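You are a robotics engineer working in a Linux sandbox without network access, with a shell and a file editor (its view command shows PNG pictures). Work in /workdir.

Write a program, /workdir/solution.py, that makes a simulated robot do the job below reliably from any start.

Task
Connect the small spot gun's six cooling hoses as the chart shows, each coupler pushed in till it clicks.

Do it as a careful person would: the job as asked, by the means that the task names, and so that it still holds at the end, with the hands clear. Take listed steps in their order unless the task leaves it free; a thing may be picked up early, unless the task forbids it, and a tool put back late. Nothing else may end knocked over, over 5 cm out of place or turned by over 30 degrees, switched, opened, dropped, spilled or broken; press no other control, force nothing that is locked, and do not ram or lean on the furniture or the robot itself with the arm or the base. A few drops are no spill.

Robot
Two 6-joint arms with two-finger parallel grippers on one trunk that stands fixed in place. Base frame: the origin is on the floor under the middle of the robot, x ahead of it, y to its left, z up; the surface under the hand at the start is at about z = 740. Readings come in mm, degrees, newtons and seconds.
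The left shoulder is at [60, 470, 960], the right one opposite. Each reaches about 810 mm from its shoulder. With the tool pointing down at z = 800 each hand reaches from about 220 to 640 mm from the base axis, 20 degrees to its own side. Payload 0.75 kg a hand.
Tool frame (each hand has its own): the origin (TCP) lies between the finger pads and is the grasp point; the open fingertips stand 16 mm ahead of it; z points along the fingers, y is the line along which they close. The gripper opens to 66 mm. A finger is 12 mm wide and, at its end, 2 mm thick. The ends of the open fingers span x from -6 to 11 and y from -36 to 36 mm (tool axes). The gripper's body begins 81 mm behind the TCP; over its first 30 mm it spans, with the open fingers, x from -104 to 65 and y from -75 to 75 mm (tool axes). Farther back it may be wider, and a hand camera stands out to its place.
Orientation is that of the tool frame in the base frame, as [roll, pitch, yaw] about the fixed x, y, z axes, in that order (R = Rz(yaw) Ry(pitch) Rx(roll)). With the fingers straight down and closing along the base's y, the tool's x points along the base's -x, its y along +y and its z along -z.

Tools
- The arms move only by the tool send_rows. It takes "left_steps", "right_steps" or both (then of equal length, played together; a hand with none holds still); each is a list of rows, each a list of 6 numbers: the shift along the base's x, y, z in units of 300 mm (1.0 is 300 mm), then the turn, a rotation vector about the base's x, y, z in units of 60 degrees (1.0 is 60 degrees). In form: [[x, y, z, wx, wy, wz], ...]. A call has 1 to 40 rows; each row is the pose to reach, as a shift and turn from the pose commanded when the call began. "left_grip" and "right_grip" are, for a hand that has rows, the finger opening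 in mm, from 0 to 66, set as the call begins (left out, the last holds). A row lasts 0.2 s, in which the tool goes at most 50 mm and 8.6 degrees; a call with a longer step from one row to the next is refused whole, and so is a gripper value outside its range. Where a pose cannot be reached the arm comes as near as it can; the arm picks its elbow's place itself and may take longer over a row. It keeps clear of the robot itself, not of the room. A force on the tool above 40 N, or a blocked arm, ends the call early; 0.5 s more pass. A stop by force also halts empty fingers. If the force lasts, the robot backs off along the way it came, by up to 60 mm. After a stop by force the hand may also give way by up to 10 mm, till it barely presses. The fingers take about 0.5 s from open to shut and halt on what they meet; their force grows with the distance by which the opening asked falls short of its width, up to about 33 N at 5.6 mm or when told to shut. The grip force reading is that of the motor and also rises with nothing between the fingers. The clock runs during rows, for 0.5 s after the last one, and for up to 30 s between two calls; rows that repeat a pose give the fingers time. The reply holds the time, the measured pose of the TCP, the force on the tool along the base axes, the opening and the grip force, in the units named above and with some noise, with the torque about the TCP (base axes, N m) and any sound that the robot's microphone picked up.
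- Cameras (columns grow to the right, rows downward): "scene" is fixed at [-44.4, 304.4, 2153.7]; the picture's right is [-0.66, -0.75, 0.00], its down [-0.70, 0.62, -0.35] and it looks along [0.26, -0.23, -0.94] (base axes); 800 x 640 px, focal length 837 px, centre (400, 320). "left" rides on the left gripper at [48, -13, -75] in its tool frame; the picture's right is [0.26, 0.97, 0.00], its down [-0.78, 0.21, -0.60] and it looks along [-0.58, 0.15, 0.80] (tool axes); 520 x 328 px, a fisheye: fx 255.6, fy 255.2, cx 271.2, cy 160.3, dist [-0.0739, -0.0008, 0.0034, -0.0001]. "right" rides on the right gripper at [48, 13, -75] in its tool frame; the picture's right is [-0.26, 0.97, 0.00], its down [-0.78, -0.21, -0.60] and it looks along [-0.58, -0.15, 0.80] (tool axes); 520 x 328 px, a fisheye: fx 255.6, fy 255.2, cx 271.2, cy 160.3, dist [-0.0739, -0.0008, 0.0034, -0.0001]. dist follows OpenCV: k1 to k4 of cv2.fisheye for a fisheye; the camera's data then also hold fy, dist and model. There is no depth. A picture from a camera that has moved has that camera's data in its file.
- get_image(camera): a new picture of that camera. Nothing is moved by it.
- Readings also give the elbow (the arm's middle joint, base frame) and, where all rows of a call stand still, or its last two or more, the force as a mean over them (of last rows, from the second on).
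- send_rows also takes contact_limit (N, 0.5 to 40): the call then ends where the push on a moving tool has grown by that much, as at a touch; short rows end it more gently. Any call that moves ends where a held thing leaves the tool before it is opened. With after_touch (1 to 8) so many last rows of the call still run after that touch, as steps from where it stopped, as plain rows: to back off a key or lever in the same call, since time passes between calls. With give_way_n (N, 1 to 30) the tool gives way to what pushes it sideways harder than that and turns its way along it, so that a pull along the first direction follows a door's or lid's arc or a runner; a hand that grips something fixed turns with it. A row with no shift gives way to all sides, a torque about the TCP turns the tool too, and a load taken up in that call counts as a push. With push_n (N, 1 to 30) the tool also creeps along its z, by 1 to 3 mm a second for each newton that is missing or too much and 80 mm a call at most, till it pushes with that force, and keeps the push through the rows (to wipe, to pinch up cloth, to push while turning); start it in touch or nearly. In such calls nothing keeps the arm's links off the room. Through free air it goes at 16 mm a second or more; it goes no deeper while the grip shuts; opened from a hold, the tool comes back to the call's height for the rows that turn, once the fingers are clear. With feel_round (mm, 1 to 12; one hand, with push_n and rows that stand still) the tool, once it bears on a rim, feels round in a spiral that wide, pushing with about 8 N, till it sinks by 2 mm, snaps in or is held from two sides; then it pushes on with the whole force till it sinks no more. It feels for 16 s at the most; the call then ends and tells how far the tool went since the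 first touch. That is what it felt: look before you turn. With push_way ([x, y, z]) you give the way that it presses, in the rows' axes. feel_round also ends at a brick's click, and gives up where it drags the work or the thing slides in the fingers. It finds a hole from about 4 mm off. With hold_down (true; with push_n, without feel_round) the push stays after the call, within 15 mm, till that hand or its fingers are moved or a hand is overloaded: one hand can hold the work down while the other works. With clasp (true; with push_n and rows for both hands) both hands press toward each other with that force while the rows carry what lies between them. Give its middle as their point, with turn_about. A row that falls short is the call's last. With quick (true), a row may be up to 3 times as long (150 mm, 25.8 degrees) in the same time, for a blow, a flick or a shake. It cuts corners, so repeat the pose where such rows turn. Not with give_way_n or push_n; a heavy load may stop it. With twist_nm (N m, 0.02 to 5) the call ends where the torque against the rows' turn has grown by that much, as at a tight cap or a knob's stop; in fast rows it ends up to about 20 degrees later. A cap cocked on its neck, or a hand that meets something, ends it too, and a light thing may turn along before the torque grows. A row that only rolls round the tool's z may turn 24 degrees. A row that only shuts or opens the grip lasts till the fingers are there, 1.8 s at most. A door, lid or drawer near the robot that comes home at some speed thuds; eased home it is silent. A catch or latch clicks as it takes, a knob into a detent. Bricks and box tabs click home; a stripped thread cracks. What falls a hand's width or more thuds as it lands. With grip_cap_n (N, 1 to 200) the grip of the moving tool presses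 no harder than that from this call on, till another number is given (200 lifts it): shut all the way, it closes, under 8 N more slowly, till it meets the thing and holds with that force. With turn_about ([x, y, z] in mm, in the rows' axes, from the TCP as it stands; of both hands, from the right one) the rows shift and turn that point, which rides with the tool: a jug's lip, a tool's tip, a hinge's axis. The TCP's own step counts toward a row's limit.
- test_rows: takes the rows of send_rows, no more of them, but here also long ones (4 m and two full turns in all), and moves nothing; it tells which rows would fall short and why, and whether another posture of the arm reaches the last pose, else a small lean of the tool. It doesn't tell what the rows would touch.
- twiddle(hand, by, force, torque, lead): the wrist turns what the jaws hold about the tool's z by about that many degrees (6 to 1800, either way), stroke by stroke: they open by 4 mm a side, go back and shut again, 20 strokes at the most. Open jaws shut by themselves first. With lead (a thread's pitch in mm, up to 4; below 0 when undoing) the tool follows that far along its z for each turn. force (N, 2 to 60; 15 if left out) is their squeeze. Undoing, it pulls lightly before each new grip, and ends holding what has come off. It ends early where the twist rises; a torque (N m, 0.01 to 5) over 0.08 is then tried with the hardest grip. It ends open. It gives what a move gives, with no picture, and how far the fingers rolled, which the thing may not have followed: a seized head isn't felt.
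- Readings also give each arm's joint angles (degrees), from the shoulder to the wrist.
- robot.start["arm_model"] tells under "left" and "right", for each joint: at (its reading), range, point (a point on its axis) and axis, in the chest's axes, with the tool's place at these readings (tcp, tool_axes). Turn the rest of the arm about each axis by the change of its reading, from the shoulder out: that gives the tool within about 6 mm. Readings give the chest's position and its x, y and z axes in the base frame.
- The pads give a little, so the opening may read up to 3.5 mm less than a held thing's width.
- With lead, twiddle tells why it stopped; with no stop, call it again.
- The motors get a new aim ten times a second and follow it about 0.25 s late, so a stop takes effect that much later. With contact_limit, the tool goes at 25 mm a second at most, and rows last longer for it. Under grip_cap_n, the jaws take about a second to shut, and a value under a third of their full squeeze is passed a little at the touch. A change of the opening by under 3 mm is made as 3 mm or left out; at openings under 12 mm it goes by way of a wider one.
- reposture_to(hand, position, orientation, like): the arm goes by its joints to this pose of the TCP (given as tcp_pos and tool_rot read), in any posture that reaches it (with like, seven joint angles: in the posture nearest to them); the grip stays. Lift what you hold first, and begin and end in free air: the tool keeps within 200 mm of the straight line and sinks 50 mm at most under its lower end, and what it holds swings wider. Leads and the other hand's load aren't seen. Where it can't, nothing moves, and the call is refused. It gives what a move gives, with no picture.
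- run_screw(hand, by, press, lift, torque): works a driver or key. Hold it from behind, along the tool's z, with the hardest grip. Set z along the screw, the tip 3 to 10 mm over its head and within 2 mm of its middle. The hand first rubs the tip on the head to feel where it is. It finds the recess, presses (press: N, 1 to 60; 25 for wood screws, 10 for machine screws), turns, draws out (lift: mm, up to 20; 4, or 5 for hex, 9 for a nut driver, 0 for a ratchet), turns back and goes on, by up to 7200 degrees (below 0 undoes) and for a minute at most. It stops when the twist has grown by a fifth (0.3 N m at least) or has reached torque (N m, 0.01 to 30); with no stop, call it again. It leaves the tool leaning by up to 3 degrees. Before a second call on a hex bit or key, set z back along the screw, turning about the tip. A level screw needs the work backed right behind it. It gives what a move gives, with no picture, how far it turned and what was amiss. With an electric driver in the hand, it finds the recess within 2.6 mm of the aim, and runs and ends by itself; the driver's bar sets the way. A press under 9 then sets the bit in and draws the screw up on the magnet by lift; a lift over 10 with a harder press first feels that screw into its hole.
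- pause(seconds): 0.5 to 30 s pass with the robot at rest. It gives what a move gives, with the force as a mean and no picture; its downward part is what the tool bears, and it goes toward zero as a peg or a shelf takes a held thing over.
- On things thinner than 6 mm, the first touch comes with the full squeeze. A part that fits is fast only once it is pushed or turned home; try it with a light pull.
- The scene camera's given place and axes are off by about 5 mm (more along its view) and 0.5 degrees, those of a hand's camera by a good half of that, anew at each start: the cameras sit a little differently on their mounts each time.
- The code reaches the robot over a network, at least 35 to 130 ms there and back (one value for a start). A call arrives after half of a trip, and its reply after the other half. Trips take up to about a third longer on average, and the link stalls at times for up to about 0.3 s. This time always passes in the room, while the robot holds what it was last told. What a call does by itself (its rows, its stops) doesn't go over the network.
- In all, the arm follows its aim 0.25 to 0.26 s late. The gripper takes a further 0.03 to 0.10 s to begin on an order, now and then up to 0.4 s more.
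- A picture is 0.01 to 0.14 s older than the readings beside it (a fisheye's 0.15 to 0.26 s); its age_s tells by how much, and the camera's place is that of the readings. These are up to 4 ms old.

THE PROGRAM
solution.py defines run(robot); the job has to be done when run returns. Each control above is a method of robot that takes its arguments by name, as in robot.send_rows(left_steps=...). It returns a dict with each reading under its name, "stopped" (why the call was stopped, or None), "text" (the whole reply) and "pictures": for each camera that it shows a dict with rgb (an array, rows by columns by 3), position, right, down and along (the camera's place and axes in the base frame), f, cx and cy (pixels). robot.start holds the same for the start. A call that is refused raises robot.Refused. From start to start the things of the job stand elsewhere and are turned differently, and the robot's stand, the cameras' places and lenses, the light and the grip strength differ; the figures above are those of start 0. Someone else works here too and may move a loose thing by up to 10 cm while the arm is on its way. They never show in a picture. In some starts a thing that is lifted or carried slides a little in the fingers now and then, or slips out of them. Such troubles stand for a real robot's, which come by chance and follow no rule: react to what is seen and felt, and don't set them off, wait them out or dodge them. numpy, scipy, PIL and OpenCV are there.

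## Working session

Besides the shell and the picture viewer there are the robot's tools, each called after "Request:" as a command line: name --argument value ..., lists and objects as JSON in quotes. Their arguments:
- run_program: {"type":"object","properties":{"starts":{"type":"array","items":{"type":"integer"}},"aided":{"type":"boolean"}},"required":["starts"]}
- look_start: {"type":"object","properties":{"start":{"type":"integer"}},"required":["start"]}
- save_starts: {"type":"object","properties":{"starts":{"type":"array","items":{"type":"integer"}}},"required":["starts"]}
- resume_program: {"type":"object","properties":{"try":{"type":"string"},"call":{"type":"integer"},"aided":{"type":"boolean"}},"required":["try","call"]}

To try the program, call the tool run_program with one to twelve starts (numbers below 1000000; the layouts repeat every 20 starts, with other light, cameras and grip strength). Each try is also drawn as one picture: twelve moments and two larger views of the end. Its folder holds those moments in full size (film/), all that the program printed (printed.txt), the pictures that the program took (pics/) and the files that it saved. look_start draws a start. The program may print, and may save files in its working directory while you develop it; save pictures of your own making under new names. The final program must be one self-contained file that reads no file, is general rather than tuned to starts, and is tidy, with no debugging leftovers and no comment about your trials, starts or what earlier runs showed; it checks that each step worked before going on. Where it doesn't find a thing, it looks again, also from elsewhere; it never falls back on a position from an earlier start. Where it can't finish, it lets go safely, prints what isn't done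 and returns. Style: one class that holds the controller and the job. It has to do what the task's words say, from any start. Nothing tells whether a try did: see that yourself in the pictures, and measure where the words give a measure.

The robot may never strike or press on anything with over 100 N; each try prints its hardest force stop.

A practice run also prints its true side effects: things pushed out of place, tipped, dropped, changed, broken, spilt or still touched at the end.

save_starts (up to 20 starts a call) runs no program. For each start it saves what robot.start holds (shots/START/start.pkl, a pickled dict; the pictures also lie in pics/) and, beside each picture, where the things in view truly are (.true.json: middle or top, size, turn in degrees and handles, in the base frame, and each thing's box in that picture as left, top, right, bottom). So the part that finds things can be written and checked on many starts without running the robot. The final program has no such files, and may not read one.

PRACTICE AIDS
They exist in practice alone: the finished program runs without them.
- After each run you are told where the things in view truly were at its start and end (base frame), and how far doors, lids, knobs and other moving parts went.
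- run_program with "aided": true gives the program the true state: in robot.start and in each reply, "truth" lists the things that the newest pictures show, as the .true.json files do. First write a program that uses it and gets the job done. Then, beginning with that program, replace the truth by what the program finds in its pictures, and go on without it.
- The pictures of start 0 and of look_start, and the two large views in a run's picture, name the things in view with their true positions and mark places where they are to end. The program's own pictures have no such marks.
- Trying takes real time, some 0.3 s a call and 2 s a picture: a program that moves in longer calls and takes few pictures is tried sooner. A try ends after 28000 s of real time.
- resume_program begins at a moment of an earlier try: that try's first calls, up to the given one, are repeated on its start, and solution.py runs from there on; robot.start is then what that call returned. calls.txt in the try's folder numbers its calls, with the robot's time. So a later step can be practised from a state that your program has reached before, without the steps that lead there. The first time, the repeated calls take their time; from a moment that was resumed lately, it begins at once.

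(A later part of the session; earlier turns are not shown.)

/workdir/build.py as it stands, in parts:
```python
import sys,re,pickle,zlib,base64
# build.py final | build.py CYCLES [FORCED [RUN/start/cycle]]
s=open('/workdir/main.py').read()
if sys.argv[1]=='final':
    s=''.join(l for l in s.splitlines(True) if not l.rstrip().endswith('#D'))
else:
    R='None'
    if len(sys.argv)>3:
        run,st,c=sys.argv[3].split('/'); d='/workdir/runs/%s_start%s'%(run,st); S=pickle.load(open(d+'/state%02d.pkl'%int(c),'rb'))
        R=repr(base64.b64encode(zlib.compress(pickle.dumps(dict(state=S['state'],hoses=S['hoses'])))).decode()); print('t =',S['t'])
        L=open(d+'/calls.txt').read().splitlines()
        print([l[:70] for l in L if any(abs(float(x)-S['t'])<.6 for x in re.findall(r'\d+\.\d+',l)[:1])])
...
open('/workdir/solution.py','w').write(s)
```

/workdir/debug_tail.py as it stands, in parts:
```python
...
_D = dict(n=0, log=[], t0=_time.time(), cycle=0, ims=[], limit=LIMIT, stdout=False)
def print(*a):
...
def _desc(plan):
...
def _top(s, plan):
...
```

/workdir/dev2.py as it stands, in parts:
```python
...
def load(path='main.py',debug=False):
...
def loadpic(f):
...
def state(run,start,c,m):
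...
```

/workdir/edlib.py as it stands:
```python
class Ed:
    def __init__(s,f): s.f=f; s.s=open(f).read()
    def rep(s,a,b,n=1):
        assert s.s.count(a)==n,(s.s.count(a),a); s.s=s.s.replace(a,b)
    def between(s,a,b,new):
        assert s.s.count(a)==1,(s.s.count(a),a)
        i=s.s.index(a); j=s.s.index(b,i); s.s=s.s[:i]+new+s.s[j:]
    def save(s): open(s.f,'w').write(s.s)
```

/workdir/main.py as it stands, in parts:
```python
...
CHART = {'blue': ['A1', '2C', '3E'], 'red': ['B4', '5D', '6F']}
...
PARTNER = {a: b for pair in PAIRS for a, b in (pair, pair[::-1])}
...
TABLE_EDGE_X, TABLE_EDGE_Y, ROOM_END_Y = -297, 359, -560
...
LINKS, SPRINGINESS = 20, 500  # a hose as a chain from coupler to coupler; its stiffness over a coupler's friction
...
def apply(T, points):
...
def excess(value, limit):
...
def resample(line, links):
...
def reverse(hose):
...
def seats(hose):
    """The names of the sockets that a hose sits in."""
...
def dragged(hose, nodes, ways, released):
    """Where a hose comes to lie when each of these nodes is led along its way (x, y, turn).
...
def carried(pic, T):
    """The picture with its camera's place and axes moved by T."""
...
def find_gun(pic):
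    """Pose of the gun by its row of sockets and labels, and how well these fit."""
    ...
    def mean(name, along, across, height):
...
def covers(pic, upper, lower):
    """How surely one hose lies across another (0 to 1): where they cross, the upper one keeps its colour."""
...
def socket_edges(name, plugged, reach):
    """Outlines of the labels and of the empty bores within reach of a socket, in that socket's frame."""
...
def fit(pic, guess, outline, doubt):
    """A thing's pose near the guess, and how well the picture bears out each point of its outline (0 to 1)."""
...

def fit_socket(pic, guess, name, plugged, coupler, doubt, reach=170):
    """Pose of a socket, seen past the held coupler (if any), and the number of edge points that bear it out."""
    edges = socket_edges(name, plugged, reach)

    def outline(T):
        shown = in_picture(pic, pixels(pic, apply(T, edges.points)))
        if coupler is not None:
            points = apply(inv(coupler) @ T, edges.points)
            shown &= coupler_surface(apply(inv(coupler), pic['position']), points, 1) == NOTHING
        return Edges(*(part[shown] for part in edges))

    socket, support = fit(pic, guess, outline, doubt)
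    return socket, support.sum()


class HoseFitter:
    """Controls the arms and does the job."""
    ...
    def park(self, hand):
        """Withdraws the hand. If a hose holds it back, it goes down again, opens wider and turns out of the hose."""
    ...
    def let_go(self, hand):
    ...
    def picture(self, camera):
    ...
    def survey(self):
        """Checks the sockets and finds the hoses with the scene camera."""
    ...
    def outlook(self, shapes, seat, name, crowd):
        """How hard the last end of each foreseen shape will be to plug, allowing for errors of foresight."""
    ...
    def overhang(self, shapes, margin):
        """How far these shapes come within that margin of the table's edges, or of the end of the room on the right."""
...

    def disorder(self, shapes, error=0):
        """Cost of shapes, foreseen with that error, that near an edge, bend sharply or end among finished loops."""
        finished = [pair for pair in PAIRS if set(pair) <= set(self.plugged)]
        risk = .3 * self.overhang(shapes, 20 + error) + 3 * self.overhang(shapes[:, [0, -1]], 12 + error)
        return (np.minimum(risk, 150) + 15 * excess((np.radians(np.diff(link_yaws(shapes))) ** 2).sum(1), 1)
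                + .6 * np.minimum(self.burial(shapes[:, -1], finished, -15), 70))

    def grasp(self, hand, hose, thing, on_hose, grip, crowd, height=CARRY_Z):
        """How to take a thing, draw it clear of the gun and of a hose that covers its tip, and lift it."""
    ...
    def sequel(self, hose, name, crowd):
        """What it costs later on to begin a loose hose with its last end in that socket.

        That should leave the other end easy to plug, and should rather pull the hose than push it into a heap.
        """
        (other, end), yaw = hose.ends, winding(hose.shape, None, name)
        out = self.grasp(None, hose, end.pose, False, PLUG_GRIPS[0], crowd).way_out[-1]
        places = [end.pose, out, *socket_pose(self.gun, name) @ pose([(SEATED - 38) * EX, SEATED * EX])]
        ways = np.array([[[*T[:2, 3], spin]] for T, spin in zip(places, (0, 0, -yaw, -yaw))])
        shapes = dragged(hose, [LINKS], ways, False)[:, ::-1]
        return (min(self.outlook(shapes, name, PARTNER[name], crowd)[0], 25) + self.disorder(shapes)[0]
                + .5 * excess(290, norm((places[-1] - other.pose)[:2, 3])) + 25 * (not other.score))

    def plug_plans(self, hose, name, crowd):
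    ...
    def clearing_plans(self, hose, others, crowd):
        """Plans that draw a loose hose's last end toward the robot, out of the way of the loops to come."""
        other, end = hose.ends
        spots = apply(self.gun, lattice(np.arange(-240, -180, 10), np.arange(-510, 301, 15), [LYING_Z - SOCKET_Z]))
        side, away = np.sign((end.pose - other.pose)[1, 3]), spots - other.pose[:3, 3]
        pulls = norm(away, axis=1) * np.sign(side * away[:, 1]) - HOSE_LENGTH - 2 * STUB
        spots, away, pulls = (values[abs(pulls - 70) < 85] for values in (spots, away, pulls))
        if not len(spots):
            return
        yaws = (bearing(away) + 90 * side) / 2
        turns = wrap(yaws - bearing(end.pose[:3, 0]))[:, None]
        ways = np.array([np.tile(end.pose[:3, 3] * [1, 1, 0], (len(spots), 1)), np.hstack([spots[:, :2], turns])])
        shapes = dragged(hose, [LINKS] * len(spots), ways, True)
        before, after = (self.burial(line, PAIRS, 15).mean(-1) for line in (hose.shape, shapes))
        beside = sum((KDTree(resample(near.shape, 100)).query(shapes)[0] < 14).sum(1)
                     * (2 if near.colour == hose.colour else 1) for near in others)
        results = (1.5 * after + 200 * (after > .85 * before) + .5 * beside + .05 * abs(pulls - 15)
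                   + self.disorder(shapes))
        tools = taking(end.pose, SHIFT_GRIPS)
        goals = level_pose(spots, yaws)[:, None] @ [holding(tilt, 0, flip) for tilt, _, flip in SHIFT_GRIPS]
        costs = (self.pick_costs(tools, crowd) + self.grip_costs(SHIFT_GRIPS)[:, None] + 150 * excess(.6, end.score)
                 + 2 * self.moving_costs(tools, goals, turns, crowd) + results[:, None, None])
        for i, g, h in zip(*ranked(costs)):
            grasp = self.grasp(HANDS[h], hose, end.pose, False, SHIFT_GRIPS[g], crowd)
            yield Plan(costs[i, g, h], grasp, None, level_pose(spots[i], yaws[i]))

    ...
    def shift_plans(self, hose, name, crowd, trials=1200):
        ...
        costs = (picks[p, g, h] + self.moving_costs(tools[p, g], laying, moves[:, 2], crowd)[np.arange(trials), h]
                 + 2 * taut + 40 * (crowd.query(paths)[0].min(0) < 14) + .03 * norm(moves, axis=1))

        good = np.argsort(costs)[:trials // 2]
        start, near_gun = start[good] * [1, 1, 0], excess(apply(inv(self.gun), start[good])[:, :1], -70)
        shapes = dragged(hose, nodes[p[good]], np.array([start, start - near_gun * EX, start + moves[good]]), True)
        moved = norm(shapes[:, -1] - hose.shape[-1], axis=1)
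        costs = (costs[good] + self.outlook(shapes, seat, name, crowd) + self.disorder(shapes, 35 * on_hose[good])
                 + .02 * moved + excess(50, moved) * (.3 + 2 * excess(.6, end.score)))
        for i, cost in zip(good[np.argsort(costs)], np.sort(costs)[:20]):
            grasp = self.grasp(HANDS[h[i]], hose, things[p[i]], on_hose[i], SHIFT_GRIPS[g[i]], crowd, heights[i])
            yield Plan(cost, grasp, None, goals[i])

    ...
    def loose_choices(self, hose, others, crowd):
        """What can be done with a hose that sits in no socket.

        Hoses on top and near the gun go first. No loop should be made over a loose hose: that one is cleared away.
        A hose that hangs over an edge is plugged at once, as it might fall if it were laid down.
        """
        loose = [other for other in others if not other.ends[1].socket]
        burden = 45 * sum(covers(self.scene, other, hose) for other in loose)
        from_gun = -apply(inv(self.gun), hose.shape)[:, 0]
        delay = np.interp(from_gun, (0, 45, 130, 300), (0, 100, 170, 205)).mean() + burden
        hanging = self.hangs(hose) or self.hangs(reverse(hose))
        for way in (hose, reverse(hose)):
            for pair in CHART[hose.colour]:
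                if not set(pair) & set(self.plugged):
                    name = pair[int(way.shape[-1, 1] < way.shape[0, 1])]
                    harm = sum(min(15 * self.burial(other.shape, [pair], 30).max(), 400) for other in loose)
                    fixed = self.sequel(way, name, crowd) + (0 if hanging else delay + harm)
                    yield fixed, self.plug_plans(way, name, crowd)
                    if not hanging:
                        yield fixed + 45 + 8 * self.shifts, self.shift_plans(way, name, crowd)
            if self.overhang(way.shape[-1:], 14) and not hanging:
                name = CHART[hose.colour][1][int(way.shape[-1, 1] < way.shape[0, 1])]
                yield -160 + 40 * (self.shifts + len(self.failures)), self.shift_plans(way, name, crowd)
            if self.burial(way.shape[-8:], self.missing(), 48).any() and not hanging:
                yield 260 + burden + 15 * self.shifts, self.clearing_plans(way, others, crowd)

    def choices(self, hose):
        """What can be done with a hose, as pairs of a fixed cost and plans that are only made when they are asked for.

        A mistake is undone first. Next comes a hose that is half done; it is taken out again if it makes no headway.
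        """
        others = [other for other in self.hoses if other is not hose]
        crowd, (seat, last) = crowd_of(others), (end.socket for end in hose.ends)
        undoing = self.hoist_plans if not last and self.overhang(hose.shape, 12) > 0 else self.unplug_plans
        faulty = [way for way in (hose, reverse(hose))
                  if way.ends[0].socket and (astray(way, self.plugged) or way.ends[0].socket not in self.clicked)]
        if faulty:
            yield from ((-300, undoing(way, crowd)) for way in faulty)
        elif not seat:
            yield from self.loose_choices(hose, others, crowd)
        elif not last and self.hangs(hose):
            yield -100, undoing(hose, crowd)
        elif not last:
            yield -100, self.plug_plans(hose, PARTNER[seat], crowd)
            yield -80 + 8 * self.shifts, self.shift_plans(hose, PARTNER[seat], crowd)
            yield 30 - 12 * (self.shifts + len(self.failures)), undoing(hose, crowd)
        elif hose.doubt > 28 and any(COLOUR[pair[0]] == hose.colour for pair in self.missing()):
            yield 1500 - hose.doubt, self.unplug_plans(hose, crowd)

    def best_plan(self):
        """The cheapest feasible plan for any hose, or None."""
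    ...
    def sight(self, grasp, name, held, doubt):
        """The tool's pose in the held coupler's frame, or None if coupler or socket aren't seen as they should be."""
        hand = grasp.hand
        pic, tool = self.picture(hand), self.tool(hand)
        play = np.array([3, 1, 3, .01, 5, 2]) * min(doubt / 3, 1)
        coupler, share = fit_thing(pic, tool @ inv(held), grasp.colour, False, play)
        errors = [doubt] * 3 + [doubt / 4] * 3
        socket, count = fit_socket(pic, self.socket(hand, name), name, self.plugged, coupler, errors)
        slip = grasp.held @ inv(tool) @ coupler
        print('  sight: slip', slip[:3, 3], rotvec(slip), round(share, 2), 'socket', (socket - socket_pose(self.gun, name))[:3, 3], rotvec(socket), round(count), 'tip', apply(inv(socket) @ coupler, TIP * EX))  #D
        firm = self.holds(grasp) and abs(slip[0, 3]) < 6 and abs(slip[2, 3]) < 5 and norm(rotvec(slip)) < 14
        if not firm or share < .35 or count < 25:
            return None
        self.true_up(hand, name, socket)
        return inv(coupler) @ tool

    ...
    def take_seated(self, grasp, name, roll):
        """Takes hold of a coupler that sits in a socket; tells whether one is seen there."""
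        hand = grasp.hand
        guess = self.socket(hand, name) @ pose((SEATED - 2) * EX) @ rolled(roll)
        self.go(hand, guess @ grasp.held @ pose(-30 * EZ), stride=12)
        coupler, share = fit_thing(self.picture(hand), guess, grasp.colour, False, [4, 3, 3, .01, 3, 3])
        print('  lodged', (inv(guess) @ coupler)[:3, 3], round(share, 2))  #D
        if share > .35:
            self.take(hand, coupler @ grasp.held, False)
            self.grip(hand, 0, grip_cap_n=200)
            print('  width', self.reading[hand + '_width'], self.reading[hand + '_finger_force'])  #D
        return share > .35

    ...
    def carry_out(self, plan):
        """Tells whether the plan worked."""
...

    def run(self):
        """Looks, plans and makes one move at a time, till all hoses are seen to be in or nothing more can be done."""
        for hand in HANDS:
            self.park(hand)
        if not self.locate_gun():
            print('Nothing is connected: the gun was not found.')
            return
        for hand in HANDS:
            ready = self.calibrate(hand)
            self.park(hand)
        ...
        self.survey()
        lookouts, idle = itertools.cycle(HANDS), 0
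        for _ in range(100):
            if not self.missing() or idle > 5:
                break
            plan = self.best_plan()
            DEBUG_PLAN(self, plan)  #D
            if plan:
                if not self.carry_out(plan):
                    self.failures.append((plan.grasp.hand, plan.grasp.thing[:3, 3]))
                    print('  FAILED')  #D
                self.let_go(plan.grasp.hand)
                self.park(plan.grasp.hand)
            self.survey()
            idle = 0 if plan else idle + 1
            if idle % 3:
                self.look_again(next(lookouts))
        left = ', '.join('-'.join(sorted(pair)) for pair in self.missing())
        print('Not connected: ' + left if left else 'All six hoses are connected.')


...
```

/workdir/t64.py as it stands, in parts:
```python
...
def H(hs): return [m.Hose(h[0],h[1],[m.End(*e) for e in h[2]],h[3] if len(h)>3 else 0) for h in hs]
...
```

```bash
cd /workdir && cat > plan_raw.py <<'EOF'
# plan on a final build's scene pictures: plan_raw.py RUN START survey... -> v/m.png
from dev2 import *
import time
m=load(os.environ.get('SRC','main.py'),debug=True); m._D['stdout']=True
run,st=sys.argv[1:3]; d='/workdir/runs/%s_start%s/'%(run,st)
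files=sorted(glob.glob(d+'pics/*_scene.png'),key=lambda f:int(os.path.basename(f).split('_')[0]))
S=pickle.load(open('shots/%d/start.pkl'%(int(st)%20),'rb')); os.chdir('tmp'); tiles=[]
for k in map(int,sys.argv[3:]):
    f=m.HoseFitter(types.SimpleNamespace(start=S)); f.gun,_=m.find_gun(m.carried(loadpic(files[1]),np.eye(4)))
    for h in m.HANDS: f.gun_offset[h],f.gun_skew[h]=np.zeros(3),np.eye(4)
    pic=loadpic(files[k+1]); f.picture=lambda cam:m.carried(pic,np.eye(4)); f.plugged=list(m.SOCKET_Y); f.clicked=set(m.SOCKET_Y)
    print('survey',k); f.survey(); t=time.time(); p=f.best_plan(); print('  ->',m._desc(p),'%.1f'%(time.time()-t))
    m._D['cycle']=k-1; m._top(f,p); tiles.append(cv2.imread('top%02d.jpg'%k))
while len(tiles)%2: tiles.append(0*tiles[0])
cv2.imwrite('/workdir/v/m.png',np.vstack([np.hstack(tiles[i:i+2]) for i in range(0,len(tiles),2)]))
EOF
python3 plan_raw.py 047 209 19; python3 plan_raw.py 047 210 1 2 3 5 6 8 11 12 | cut -c1-150
```

```text
survey 19
  blue [-73, -54, -53, 9] [['3', 'E', 10], ['2', 'C', 11], [((244, 293), 0.87), ((276, -204), 0.87), 6]]
  red [-72, -55, -51, -33] [['6', 'F', 8], ['B', '4', 11], [((295, 244), 0.92), ((295, -254), 0.81), 8]]
    option 201 plug_ [295. 244.] 17 left red (295,244) yaw 88 end tilt 28 lean 0 -> 5 -16
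    option 211 plug_ [ 295. -254.] 11 right red (295,-254) yaw -83 end tilt 20 lean 10 -> D 0
    option 215 plug_ [ 276. -204.] 38 right blue (276,-204) yaw -81 end tilt 28 lean 0 -> 1 16
    option 217 plug_ [244. 293.] 2 left blue (244,293) yaw 92 end tilt 12 lean 10 -> A 0
  -> 218 left red (295,244) yaw 88 end tilt 28 lean 0 -> 5 -16 0.1
survey 1
  blue [-65, -47, -47, -46] [[((250, 228), 0.87), ((260, -268), 0.87), 6], [((400, -304), 0.89), ((482, 174), 0.8), 5], [((272, -120), 0.86), ((307, 3
  red [12, 12, 12, 22] [[((454, -48), 0.88), ((440, 446), 0.87), 10], [((456, 211), 0.88), ((507, -284), 0.8), 17], ['D', ((362, 330), 0.0), 42]]
    option -100 plug_ [362. 330.] 172 left red (362,330) yaw 90 end tilt 28 lean 0 -> 5 0
    option -80 shift [362. 330.] 4 left red (373,132) yaw 99 hose tilt 20 lean 0 flip -> ~ (362,87) yaw 109
  -> -76 left red (373,132) yaw 99 hose tilt 20 lean 0 flip -> ~ (362,87) yaw 109 1.3
survey 2
  blue [-41, -23, -22, -21] [[((250, 228), 0.85), ((260, -268), 0.89), 6], [((272, -120), 0.86), ((307, 373), 0.8), 5], ['3', ((398, -310), 0.89), 35]
  red [-31, -31, -31, -17] [[((440, 446), 0.87), ((454, -48), 0.85), 9], [((368, 442), 0.94), ((410, -47), 0.67), 6], [((510, -306), 0.87), ((492, 185
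    option -100 plug_ [ 398. -310.] 53 right blue (398,-310) yaw -79 end tilt 20 lean 0 -> E 0
    option -80 shift [ 398. -310.] 2 right blue (379,-192) yaw -86 hose tilt 20 lean 0 -> ~ (353,-178) yaw -108
  -> -78 right blue (379,-192) yaw -86 hose tilt 20 lean 0 -> ~ (353,-178) yaw -108 1.2
survey 3
  blue [-31, -14, -12, -12] [[((250, 228), 0.85), ((260, -268), 0.88), 5], [((265, -120), 0.82), ((307, 373), 0.78), 7], ['2', ((346, -258), 0.89), 42
  red [-57, -39, -37, -37] [[((372, 376), 0.91), ((286, -95), 0.89), 10], [((440, 445), 0.86), ((454, -48), 0.85), 9], [((498, -308), 0.92), ((477, 18
    option -100 plug_ [ 346. -258.] 79 right blue (346,-258) yaw -70 end tilt 20 lean 0 -> C 0
    option -80 shift [ 346. -258.] 3 right blue (329,-211) yaw -72 hose tilt 20 lean 0 flip -> ~ (345,-169) yaw -55
  -> -77 right blue (329,-211) yaw -72 hose tilt 20 lean 0 flip -> ~ (345,-169) yaw -55 1.1
survey 5
  blue [-27, -21, -21, -9] [[((250, 228), 0.85), ((259, -266), 0.88), 6], [((265, -102), 0.84), ((308, 390), 0.78), 16], [((324, -237), 0.9), ((483, 1
  red [-59, -41, -40, -40] [[((281, -169), 0.94), ((280, 325), 0.91), 9], [((454, -48), 0.86), ((440, 446), 0.86), 9], [((488, -309), 0.92), ((462, 18
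    option 265 clearing_plans none
    option 305 clear [440. 446.] 93 left red (440,446) yaw 87 end tilt 20 lean -12 -> ~ (249,477) yaw 101
    option 305 clear [454. -48.] 68 left red (454,-48) yaw -81 end tilt 20 lean 35 -> ~ (261,-18) yaw -101
    option 305 clear [462. 187.] 95 left red (462,187) yaw 86 end tilt 0 lean -24 flip -> ~ (250,117) yaw 105
    option 305 clear [ 488. -309.] 96 right red (488,-309) yaw -81 end tilt 0 lean 12 flip -> ~ (252,-333) yaw -101
  -> 373 left red (454,-48) yaw -81 end tilt 20 lean 35 -> ~ (261,-18) yaw -101 1.2
survey 6
  blue [-37, -20, -18, -17] [[((250, 228), 0.85), ((259, -266), 0.88), 6], [((314, -240), 0.9), ((448, 164), 0.74), 15], [((267, -102), 0.87), ((309, 
  red [-57, -41, -39, -37] [[((282, -168), 0.92), ((280, 326), 0.9), 10], [((446, -306), 0.93), ((420, 186), 0.73), 7], [((260, -17), 0.9), ((452, 427
    option 135 plug_ [420. 186.] 3 left red (420,186) yaw 97 end tilt 20 lean -10 -> 6 -16
    option 136 plug_ [420. 186.] 2 left red (420,186) yaw 97 end tilt 20 lean -10 -> 5 -8
  -> 138 left red (420,186) yaw 97 end tilt 20 lean -10 -> 5 -8 0.6
survey 8
  blue [-37, -19, -18, -18] [[((250, 228), 0.87), ((259, -266), 0.88), 6], [((268, -102), 0.85), ((310, 390), 0.82), 17], [((477, -25), 0.88), ((310, 
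  red [-73, -51, -51, -50] [['6', 'F', 7], [((284, -168), 0.92), ((283, 325), 0.92), 7], [((455, 427), 0.88), ((264, -20), 0.9), 7]]
    option 162 plug_plans none
    option 174 plug_ [264. -20.] 11 left red (264,-20) yaw -135 end tilt 20 lean 0 -> 4 0
    option 179 plug_ [455. 427.] 10 left red (455,427) yaw 83 end tilt 20 lean -20 -> B 0
  -> 185 left red (264,-20) yaw -135 end tilt 20 lean 0 -> 4 0 0.6
survey 11
  blue [-27, -19, -10, -8] [[((250, 228), 0.87), ((260, -266), 0.89), 7], [((309, 402), 0.85), ((276, -90), 0.79), 18], [((466, -26), 0.88), ((297, -1
  red [-75, -55, -53, 0] [['6', 'F', 7], ['B', '4', 9], [((281, -156), 0.89), ((279, 334), 0.91), 9]]
    option 250 plug_plans none
    option 260 clearing_plans none
    option 279 plug_ [276. -90.] 17 left blue (276,-90) yaw -98 end tilt 20 lean 0 -> 1 0
    option 279 plug_ [309. 402.] 0 left blue (309,402) yaw 92 end tilt 20 lean 0 -> A 0
  -> 279 left blue (309,402) yaw 92 end tilt 20 lean 0 -> A 0 0.6
survey 12
  blue [-39, -30, -22, -22] [[((250, 228), 0.87), ((260, -266), 0.89), 8], ['A', ((266, -52), 0.8), 12], [((466, -26), 0.87), ((296, -180), 0.62), 20]
  red [-73, -51, -43, 23] [['6', 'F', 8], [((280, -156), 0.93), ((278, 338), 0.93), 7], ['B', '4', 17]]
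    option -100 plug_ [266. -52.] 16 left blue (266,-52) yaw -98 end tilt 20 lean 0 -> 1 0
  -> -84 left blue (266,-52) yaw -98 end tilt 20 lean 0 -> 1 0 0.2
```

View /workdir/v/m.png

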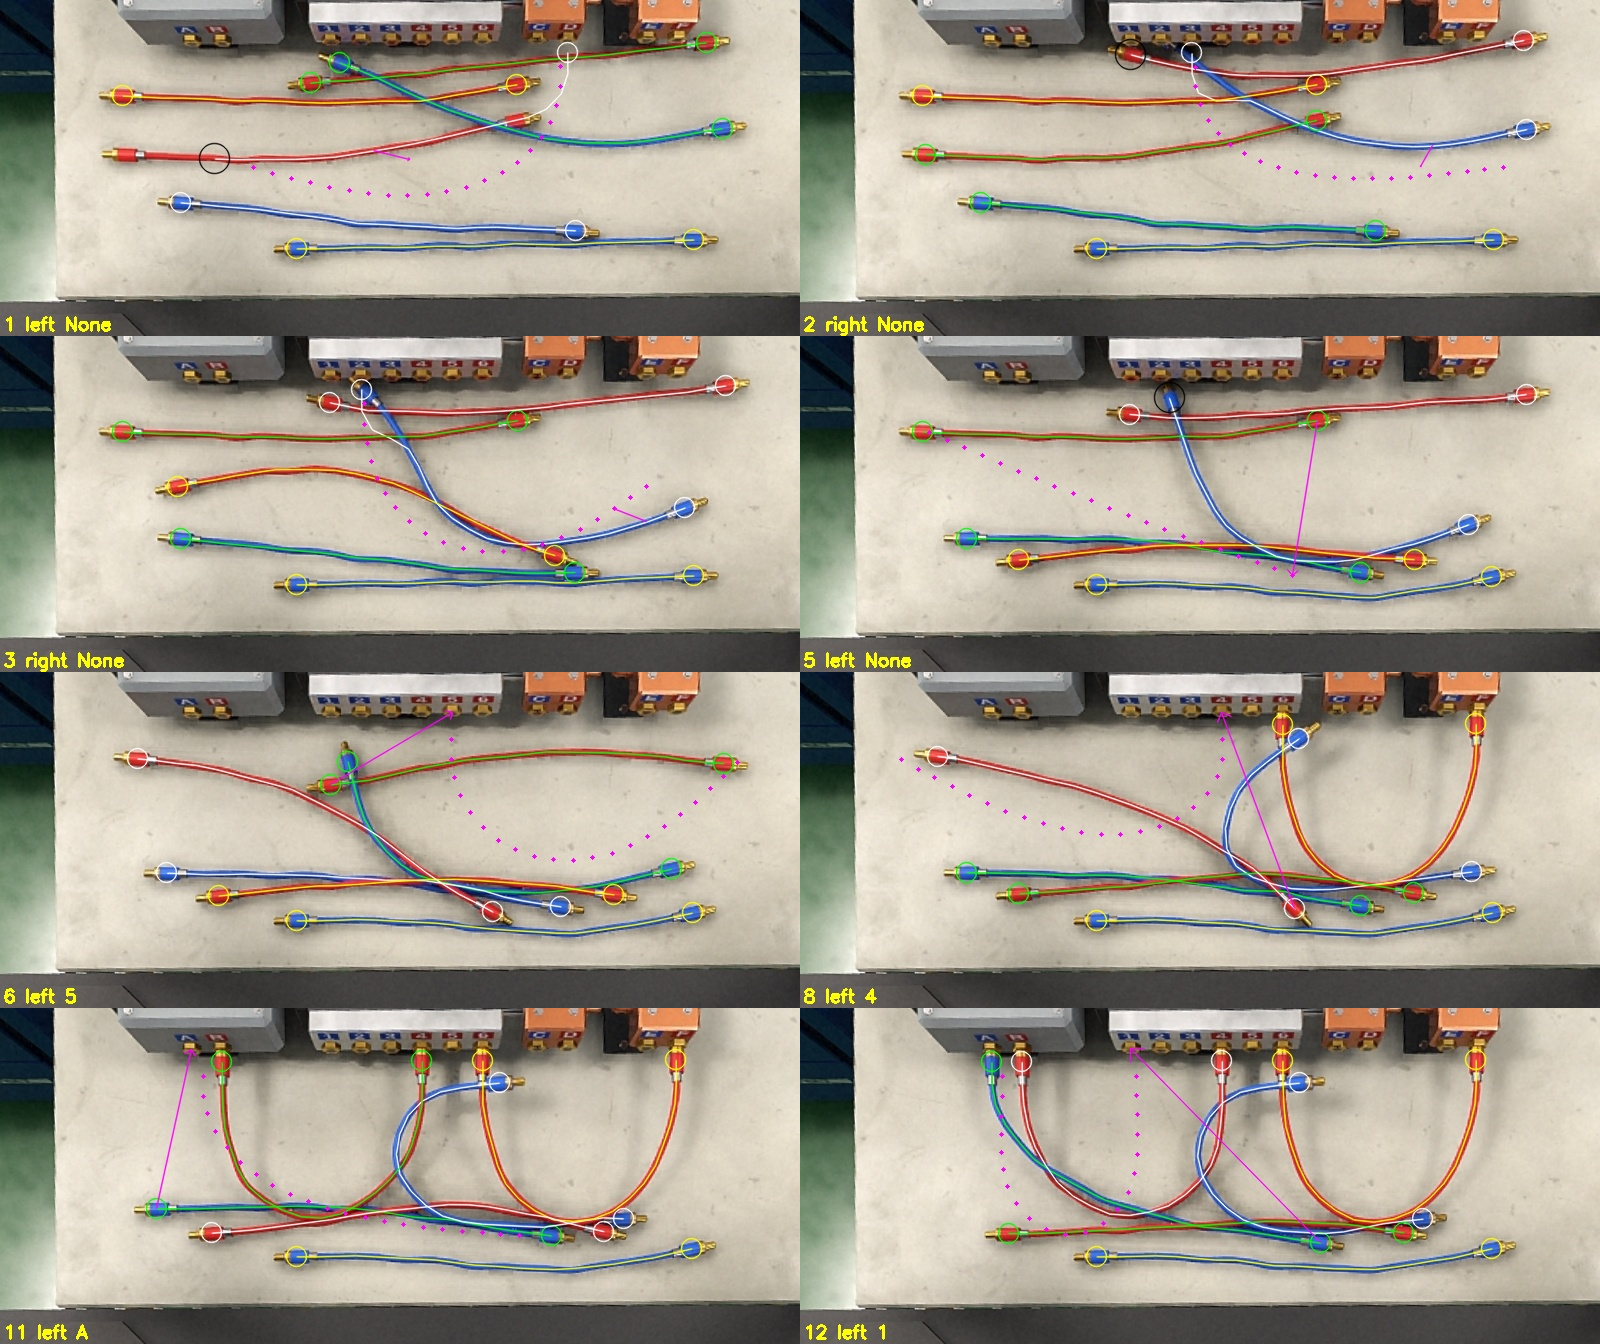

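```bash
cd /workdir && cat > t67.py <<'EOF'
from t64 import *
from scipy.spatial import KDTree
rows=[]
for v in M:
    if v['on_hose'] or v['failed'] or int(v['run'][:3]) in (26,27,28,29,30,33,35,44) or v['run']=='036_start136': continue
    A,B=H(v['before']),H(v['after'])
    if len(A)!=6 or len(A[0].shape)!=21: continue
    me=min(A,key=lambda h:norm(h.shape[:,:2]-v['at'],axis=1).min()+99*(h.colour!=v['colour']))
    if norm(me.shape[0,:2]-v['at'])>norm(me.shape[-1,:2]-v['at']): me=m.reverse(me)
    if me.ends[0].socket: continue
    line=m.resample(me.shape,100); pic=None
    for h in A:
        if np.shares_memory(h.shape,me.shape) or m.seats(h): continue
        d=KDTree(m.resample(h.shape,200)[:,:2]).query(line[:,:2])[0]
        if d.min()>4: continue
        if pic is None: pic=state(*v['run'].split('_start'),v['n'],m)[2]
        c=[b.shape[::w] for b in B if b.colour==h.colour and not m.seats(b) for w in (1,-1)]
        if not c: continue
        b=min(c,key=lambda s:norm(h.shape-s,axis=1).mean())
        rows.append((v['run'],v['n'],'second' if m.seats(me) else 'shift' if v['to']=='~' else 'first',round(m.covers(pic,h,me),2),5*int(np.flatnonzero(d<=4)[0]),round(norm(h.shape-b,axis=1).max()),round(m.apply(np.linalg.inv(v['gun']),b)[:,0].max())))
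for kind in ('first','second','shift'):
    for lo,hi in ((0,.1),(.1,.6),(.6,1.1)):
        for a,b in ((0,120),(120,300),(300,600)):
            o=[r[5] for r in rows if r[2]==kind and lo<=r[3]<hi and a<=r[4]<b]
            if o: print(kind,'cover',lo,'at',a,'n',len(o),np.percentile(o,[50,75,90,100]).round())
print([r for r in rows if r[5]>90])
EOF
python3 t67.py; cat > t68.py <<'EOF'
exec(open('plan_raw.py').read().split('for k in map')[0])
f=m.HoseFitter(types.SimpleNamespace(start=S)); f.gun,_=m.find_gun(m.carried(loadpic(files[1]),np.eye(4)))
for k in map(int,sys.argv[3:]):
    pic=loadpic(files[k+1]); f.picture=lambda cam:m.carried(pic,np.eye(4)); f.survey()
    for a in f.hoses: print(a.colour,a.shape[[0,-1],:2].round().tolist(),[round(m.covers(f.scene,b,a),2) for b in f.hoses if b is not a])
EOF
python3 t68.py 047 210 1 6 | cut -c1-120
```

```text
first cover 0 at 0 n 39 [  5.  10.  28. 151.]
first cover 0 at 120 n 100 [  4.  12.  21. 279.]
first cover 0 at 300 n 92 [ 4.  8. 21. 86.]
first cover 0.1 at 120 n 6 [12. 42. 66. 82.]
first cover 0.1 at 300 n 1 [6. 6. 6. 6.]
first cover 0.6 at 0 n 3 [ 44. 112. 154. 181.]
first cover 0.6 at 120 n 19 [12. 25. 29. 38.]
first cover 0.6 at 300 n 15 [ 9. 30. 43. 85.]
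second cover 0 at 0 n 100 [  3.   9.  35. 559.]
second cover 0 at 120 n 249 [  3.   6.  16. 481.]
second cover 0 at 300 n 57 [ 2.  3.  9. 26.]
second cover 0.1 at 0 n 4 [ 31. 119. 257. 349.]
second cover 0.1 at 120 n 8 [ 6. 25. 28. 34.]
second cover 0.1 at 300 n 2 [4. 6. 7. 8.]
second cover 0.6 at 0 n 16 [ 57. 108. 132. 240.]
second cover 0.6 at 120 n 14 [ 14.  65.  81. 107.]
second cover 0.6 at 300 n 5 [1. 2. 2. 2.]
shift cover 0 at 0 n 42 [  2.   5.  12. 135.]
shift cover 0 at 120 n 90 [  2.   4.  29. 320.]
shift cover 0 at 300 n 60 [ 3.  5. 29. 38.]
shift cover 0.1 at 0 n 1 [17. 17. 17. 17.]
shift cover 0.1 at 120 n 8 [14. 18. 39. 79.]
shift cover 0.1 at 300 n 2 [3. 4. 4. 4.]
shift cover 0.6 at 0 n 6 [142. 177. 189. 191.]
shift cover 0.6 at 120 n 1 [32. 32. 32. 32.]
shift cover 0.6 at 300 n 7 [ 8. 12. 25. 39.]
[('022_start1', 14, 'second', np.float32(0.0), 265, 481, 292), ('022_start10', 8, 'second', np.float32(0.0), 95, 395, -13), ('022_start3', 2, 'second', np.float32(1.0), 95, 116, -90), ('022_start5', 3, 'second', np.float32(0.47), 35, 349, 182), ('022_start8', 22, 'first', np.float32(0.0), 100, 151, 43), ('023_start17', 3, 'second', np.float32(1.0), 80, 120, -65), ('024_start28', 6, 'second', np.float32(1.0), 230, 107, -148), ('024_start29', 9, 'second', np.float32(0.0), 170, 243, 22), ('024_start29', 12, 'second', np.float32(1.0), 65, 240, -160), ('025_start45', 10, 'second', np.float32(0.0), 225, 114, -117), ('025_start50', 2, 'shift', np.float32(1.0), 20, 191, -168), ('025_start57', 3, 'shift', np.float32(0.0), 150, 91, -78), ('025_start57', 6, 'second', np.float32(0.0), 45, 93, -34), ('031_start70', 2, 'shift', np.float32(1.0), 30, 187, -148), ('031_start72', 14, 'second', np.float32(0.0), 130, 105, -114), ('031_start73', 10, 'second', np.float32(1.0), 65, 106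, -179), ('034_start119', 10, 'second', np.float32(0.74), 55, 91, -166), ('036_start130', 2, 'shift', np.float32(1.0), 20, 131, -14), ('036_start130', 5, 'first', np.float32(1.0), 30, 181, -7), ('036_start133', 3, 'shift', np.float32(0.0), 25, 135, -99), ('036_start137', 8, 'first', np.float32(0.0), 265, 279, -174), ('036_start137', 12, 'second', np.float32(1.0), 100, 143, -169), ('043_start130', 1, 'shift', np.float32(0.0), 190, 320, -34), ('045_start130', 2, 'shift', np.float32(1.0), 20, 137, -28), ('045_start136', 10, 'second', np.float32(0.0), 75, 559, -233), ('045_start136', 27, 'shift', np.float32(0.0), 170, 122, -64), ('045_start150', 2, 'shift', np.float32(1.0), 20, 147, -41)]
  blue [-65, -47, -47, -46] [[((250, 228), 0.87), ((260, -268), 0.87), 6], [((400, -304), 0.89), ((482, 174), 0.8), 5], 
  red [-44, -32, -28, -25] [[((454, -48), 0.88), ((440, 446), 0.87), 10], [((368, 442), 0.94), ((410, -48), 0.64), 7], [
blue [[250.0, 228.0], [260.0, -268.0]] [np.float32(0.0), np.float32(0.0), np.float32(0.0), np.float32(0.0), np.float32(0
blue [[400.0, -304.0], [482.0, 174.0]] [np.float32(0.0), np.float32(0.0), np.float32(0.0), np.float32(0.0), np.float32(0
blue [[272.0, -120.0], [307.0, 373.0]] [np.float32(0.0), np.float32(0.0), np.float32(0.0), np.float32(0.0), np.float32(0
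red [[454.0, -48.0], [440.0, 446.0]] [np.float32(0.0), np.float32(1.0), np.float32(0.0), np.float32(0.0), np.float32(0.0
red [[368.0, 442.0], [410.0, -48.0]] [np.float32(0.0), np.float32(1.0), np.float32(0.0), np.float32(0.0), np.float32(0.0
red [[456.0, 211.0], [507.0, -284.0]] [np.float32(0.0), np.float32(1.0), np.float32(0.0), np.float32(0.0), np.float32(0.
  blue [-37, -20, -18, -17] [[((250, 228), 0.85), ((259, -266), 0.88), 6], [((314, -240), 0.9), ((448, 164), 0.74), 15],
  red [-57, -41, -39, -37] [[((282, -168), 0.92), ((280, 326), 0.9), 10], [((446, -306), 0.93), ((420, 186), 0.73), 7], 
blue [[250.0, 228.0], [259.0, -266.0]] [np.float32(0.0), np.float32(0.0), np.float32(0.0), np.float32(0.0), np.float32(0
blue [[314.0, -240.0], [448.0, 164.0]] [np.float32(0.0), np.float32(0.0), np.float32(0.32), np.float32(0.0), np.float32(
blue [[267.0, -102.0], [309.0, 390.0]] [np.float32(0.0), np.float32(0.72), np.float32(0.12), np.float32(0.0), np.float32
red [[282.0, -168.0], [280.0, 326.0]] [np.float32(0.0), np.float32(0.0), np.float32(0.0), np.float32(0.0), np.float32(1.
red [[446.0, -306.0], [420.0, 186.0]] [np.float32(0.0), np.float32(1.0), np.float32(0.0), np.float32(0.0), np.float32(0.
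red [[260.0, -17.0], [452.0, 427.0]] [np.float32(0.0), np.float32(0.04), np.float32(0.0), np.float32(0.0), np.float32(0.
```

```bash
cd /workdir && cat > e72.py <<'EOF'
from edlib import Ed
e=Ed('main.py')
# socket fits
e.rep('''    socket, support = fit(pic, guess, outline, doubt)
    return socket, support.sum()
''','''    fits = (fit(pic, guess, outline, np.multiply(scale, doubt)) for scale in scales)
    return max(((socket, support.sum()) for socket, support in fits), key=itemgetter(1))
''')
e.rep('''def fit_socket(pic, guess, name, plugged, coupler, doubt, reach=170):
    """Pose of a socket, seen past the held coupler (if any), and the number of edge points that bear it out."""
    edges = socket_edges(name, plugged, reach)
''','''def fit_socket(pic, guess, name, plugged, coupler, doubt, scales=(1,)):
    """Pose of a socket, seen past the held coupler (if any), and the number of edge points that bear it out.

    It is sought once for each scale of the doubt, and the best fit counts.
    """
    edges = socket_edges(name, plugged, 170)
''')
e.rep('''        errors = [doubt] * 3 + [doubt / 4] * 3
        socket, count = fit_socket(pic, self.socket(hand, name), name, self.plugged, coupler, errors)
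''','''        errors, scales = [doubt] * 3 + [doubt / 4] * 3, (.6, 1, 1.4) if doubt > 3 else (1,)
        socket, count = fit_socket(pic, self.socket(hand, name), name, self.plugged, coupler, errors, scales)
''')
e.rep('''        guess = self.socket(hand, name)
        socket, count = fit_socket(self.picture(hand), guess, name, self.plugged, None, [6, 6, 6, 1.5, 1.5, 1.5])
''','''        pic, guess = self.picture(hand), self.socket(hand, name)
        socket, count = fit_socket(pic, guess, name, self.plugged, None, [6, 6, 6, 1.5, 1.5, 1.5], (.6, 1, 1.4))
''')
e.rep('''                if not self.carry_out(plan):
                    self.failures.append((plan.grasp.hand, plan.grasp.thing[:3, 3]))
                    print('  FAILED')  #D
                self.let_go(plan.grasp.hand)
                self.park(plan.grasp.hand)
''','''                self.attempt(plan)
''')
e.rep('''    def run(self):
''','''    def attempt(self, plan):
        """Makes a move and withdraws the hand. What it saw of the gun on the way is only trusted if the move worked."""
        hand = plan.grasp.hand
        trusted = self.gun_offset[hand], self.gun_skew[hand]
        if not self.carry_out(plan):
            self.failures.append((hand, plan.grasp.thing[:3, 3]))
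            self.gun_offset[hand], self.gun_skew[hand] = trusted
            print('  FAILED')  #D
        self.let_go(hand)
        self.park(hand)

    def run(self):
''')
# sweeping
e.rep('''    def disorder(self, shapes, error=0):
        """Cost of shapes, foreseen with that error, that near an edge, bend sharply or end among finished loops."""
''','''    def others(self, hose):
        return [other for other in self.hoses if (other.shape[LINKS // 2] != hose.shape[LINKS // 2]).any()]

    def sweeping(self, hose, shapes):
        """How far a hose, in taking these shapes, bulges toward the near edge where it might roll a loose one off."""
        loose = np.vstack([np.empty((0, 3))] + [other.shape for other in self.others(hose) if not seats(other)])
        before, after = (apply(inv(self.gun), line)[..., 0] - TABLE_EDGE_X for line in (hose.shape, shapes))
        return (excess(np.minimum(before - 10, 55), after) * (KDTree(loose).query(shapes)[0] < 60)).max(-1)

    def disorder(self, shapes, error=0):
        """Cost of shapes, foreseen with that error, that near an edge, bend sharply or end among finished loops."""
''')
e.rep('''        shapes = dragged(hose, [LINKS], ways, False)[:, ::-1]
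        return (min(self.outlook(shapes, name, PARTNER[name], crowd)[0], 25) + self.disorder(shapes)[0]
                + .5 * excess(290''','''        shapes = dragged(hose, [LINKS], ways, False)
        return (min(self.outlook(shapes[:, ::-1], name, PARTNER[name], crowd)[0], 25)
                + self.disorder(shapes[:, ::-1])[0] + self.sweeping(hose, shapes)[0]
                + .5 * excess(290''')
e.rep('''                   + self.disorder(shapes))
''','''                   + self.disorder(shapes) + self.sweeping(hose, shapes))
''')
e.rep('''                 + .02 * moved + excess(50''','''                 + self.sweeping(hose, shapes) + .02 * moved + excess(50''')
e.rep('''        others = [other for other in self.hoses if other is not hose]
''','''        others = self.others(hose)
''')
# pinned ends, rescue
e.rep('''        Hoses on top and near the gun go first. No loop should be made over a loose hose: that one is cleared away.
        A hose that hangs over an edge is plugged at once, as it might fall if it were laid down.
''','''        Hoses on top and near the gun go first, and no end should be lifted from under another hose. No loop should
        be made over a loose hose: that one is cleared away. A hose that lies at an edge is fetched back at once; if
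        it hangs over, it is plugged, as it might fall if it were laid down.
''')
e.rep('''        for way in (hose, reverse(hose)):
            for pair in CHART[hose.colour]:''','''        for way in (hose, reverse(hose)):
            pinned = 100 * sum(covers(self.scene, other, way._replace(shape=way.shape[-6:])) for other in loose)
            for pair in CHART[hose.colour]:''')
e.rep('(0 if hanging else delay + harm)','(0 if hanging else delay + harm + pinned)')
e.rep('''            if self.overhang(way.shape[-1:], 14) and not hanging:''','''            if (self.overhang(way.shape[-1:], 14) or self.overhang(way.shape[LINKS // 2:], 7)) and not hanging:''')
e.rep('yield 260 + burden + 15 * self.shifts','yield 260 + burden + pinned + 15 * self.shifts')
e.save()
EOF
python3 e72.py && python3 build.py final && python3 lint.py; awk 'length > 120 {print FNR": "length": "$0}' solution.py
sed -i "s/f.plugged=list(m.SOCKET_Y);/f.plugged=list(os.environ.get('PL',m.SOCKET_Y));/" plan_raw.py
python3 plan_raw.py 047 209 19 | grep -v '^  [br]';  python3 plan_raw.py 047 210 24 25 26 27 | grep -v '^  [br]'; cp v/m.png v/m2.png; PL= python3 plan_raw.py 047 210 1 2 3 4 5 6 | grep -v '^  [br]'
```

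```text
unused top ['run']
unused method __init__
go UNDEFINED {'gain', 'opening', 'stride'}
attr never read []
survey 19
    option 211 plug_ [ 295. -254.] 11 right red (295,-254) yaw -83 end tilt 20 lean 10 -> D 0
    option 215 plug_ [ 276. -204.] 38 right blue (276,-204) yaw -81 end tilt 28 lean 0 -> 1 16
    option 217 plug_ [244. 293.] 2 left blue (244,293) yaw 92 end tilt 12 lean 10 -> A 0
  -> 219 left blue (244,293) yaw 92 end tilt 12 lean 10 -> A 0 0.1
survey 24
    option -100 plug_ [232.  26.] 20 left blue (232,26) yaw -94 end tilt 12 lean -10 -> 1 0
    option -80 shift [232.  26.] 20 left blue (313,331) yaw -145 hose tilt 0 lean 0 -> ~ (380,232) yaw -15
  -> -80 left blue (232,26) yaw -94 end tilt 12 lean -10 -> 1 0 1.0
survey 25
    option -100 plug_ [228.  23.] 20 left blue (228,23) yaw -88 end tilt 12 lean -10 -> 1 0
  -> -80 left blue (228,23) yaw -88 end tilt 12 lean -10 -> 1 0 0.2
survey 26
    option -160 shift [208. 224.] 10 left blue (208,224) yaw 74 end tilt 20 lean 12 flip -> ~ (288,334) yaw 59
    option -160 shift [ 241. -264.] 5 right blue (241,-264) yaw -77 end tilt 20 lean -12 flip -> ~ (284,-299) yaw -81
  -> -155 right blue (241,-264) yaw -77 end tilt 20 lean -12 flip -> ~ (284,-299) yaw -81 1.7
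survey 27
    option -160 shift [208. 224.] 25 left blue (208,224) yaw 76 end tilt 20 lean 12 flip -> ~ (268,250) yaw 85
    option -160 shift [ 241. -264.] 5 right blue (241,-264) yaw -77 end tilt 20 lean -12 flip -> ~ (316,-283) yaw -84
  -> -155 right blue (241,-264) yaw -77 end tilt 20 lean -12 flip -> ~ (316,-283) yaw -84 1.6
survey 1
    option 260 clear [482. 174.] 81 left blue (482,174) yaw 70 end tilt 0 lean -35 flip -> ~ (260,162) yaw 98
    option 260 clear [ 400. -304.] 96 right blue (400,-304) yaw -81 end tilt 20 lean 0 -> ~ (252,-333) yaw -102
    option 305 clear [440. 446.] 96 left red (440,446) yaw 87 end tilt 20 lean 0 flip -> ~ (269,478) yaw 100
    option 305 clear [368. 442.] 59 left red (368,442) yaw 87 end tilt 20 lean 0 -> ~ (249,477) yaw 99
    option 305 clear [ 507. -284.] 93 right red (507,-284) yaw -83 end tilt 20 lean 0 flip -> ~ (272,-332) yaw -99
  -> 341 left blue (482,174) yaw 70 end tilt 0 lean -35 flip -> ~ (260,162) yaw 98 1.0
survey 2
    option 260 clearing_plans none
    option 260 clear [ 398. -310.] 118 right blue (398,-310) yaw -79 end tilt 20 lean 0 -> ~ (252,-333) yaw -105
    option 305 clear [440. 446.] 96 left red (440,446) yaw 87 end tilt 20 lean -12 -> ~ (249,477) yaw 101
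    option 305 clear [368. 442.] 59 left red (368,442) yaw 87 end tilt 20 lean 0 -> ~ (249,477) yaw 99
    option 305 clear [ 510. -306.] 115 right red (510,-306) yaw -79 end tilt 20 lean 0 flip -> ~ (262,-317) yaw -102
  -> 364 left red (368,442) yaw 87 end tilt 20 lean 0 -> ~ (249,477) yaw 99 1.1
survey 3
    option 260 clearing_plans none
    option 279 clear [286. -95.] 63 right red (286,-95) yaw -107 end tilt 0 lean -12 flip -> ~ (252,-213) yaw -96
    option 279 clear [372. 376.] 4 left red (372,376) yaw 102 end tilt 20 lean 0 -> ~ (269,418) yaw 91
  -> 282 left red (372,376) yaw 102 end tilt 20 lean 0 -> ~ (269,418) yaw 91 1.1
survey 4
    option 260 clearing_plans none
    option 275 clear [282. -69.] 23 right red (282,-69) yaw -110 end tilt 0 lean 0 flip -> ~ (282,-167) yaw -89
  -> 298 right red (282,-69) yaw -110 end tilt 0 lean 0 flip -> ~ (282,-167) yaw -89 0.8
survey 5
    option 265 clearing_plans none
    option 305 clear [440. 446.] 93 left red (440,446) yaw 87 end tilt 20 lean -12 -> ~ (249,477) yaw 101
    option 305 clear [454. -48.] 68 left red (454,-48) yaw -81 end tilt 20 lean 35 -> ~ (261,-18) yaw -101
    option 305 clear [ 488. -309.] 96 right red (488,-309) yaw -81 end tilt 0 lean 12 flip -> ~ (252,-333) yaw -101
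  -> 373 left red (454,-48) yaw -81 end tilt 20 lean 35 -> ~ (261,-18) yaw -101 1.0
survey 6
    option 145 plug_ [ 446. -306.] 1 right red (446,-306) yaw -94 end tilt 20 lean 10 -> F 0
  -> 146 right red (446,-306) yaw -94 end tilt 20 lean 10 -> F 0 0.6
```

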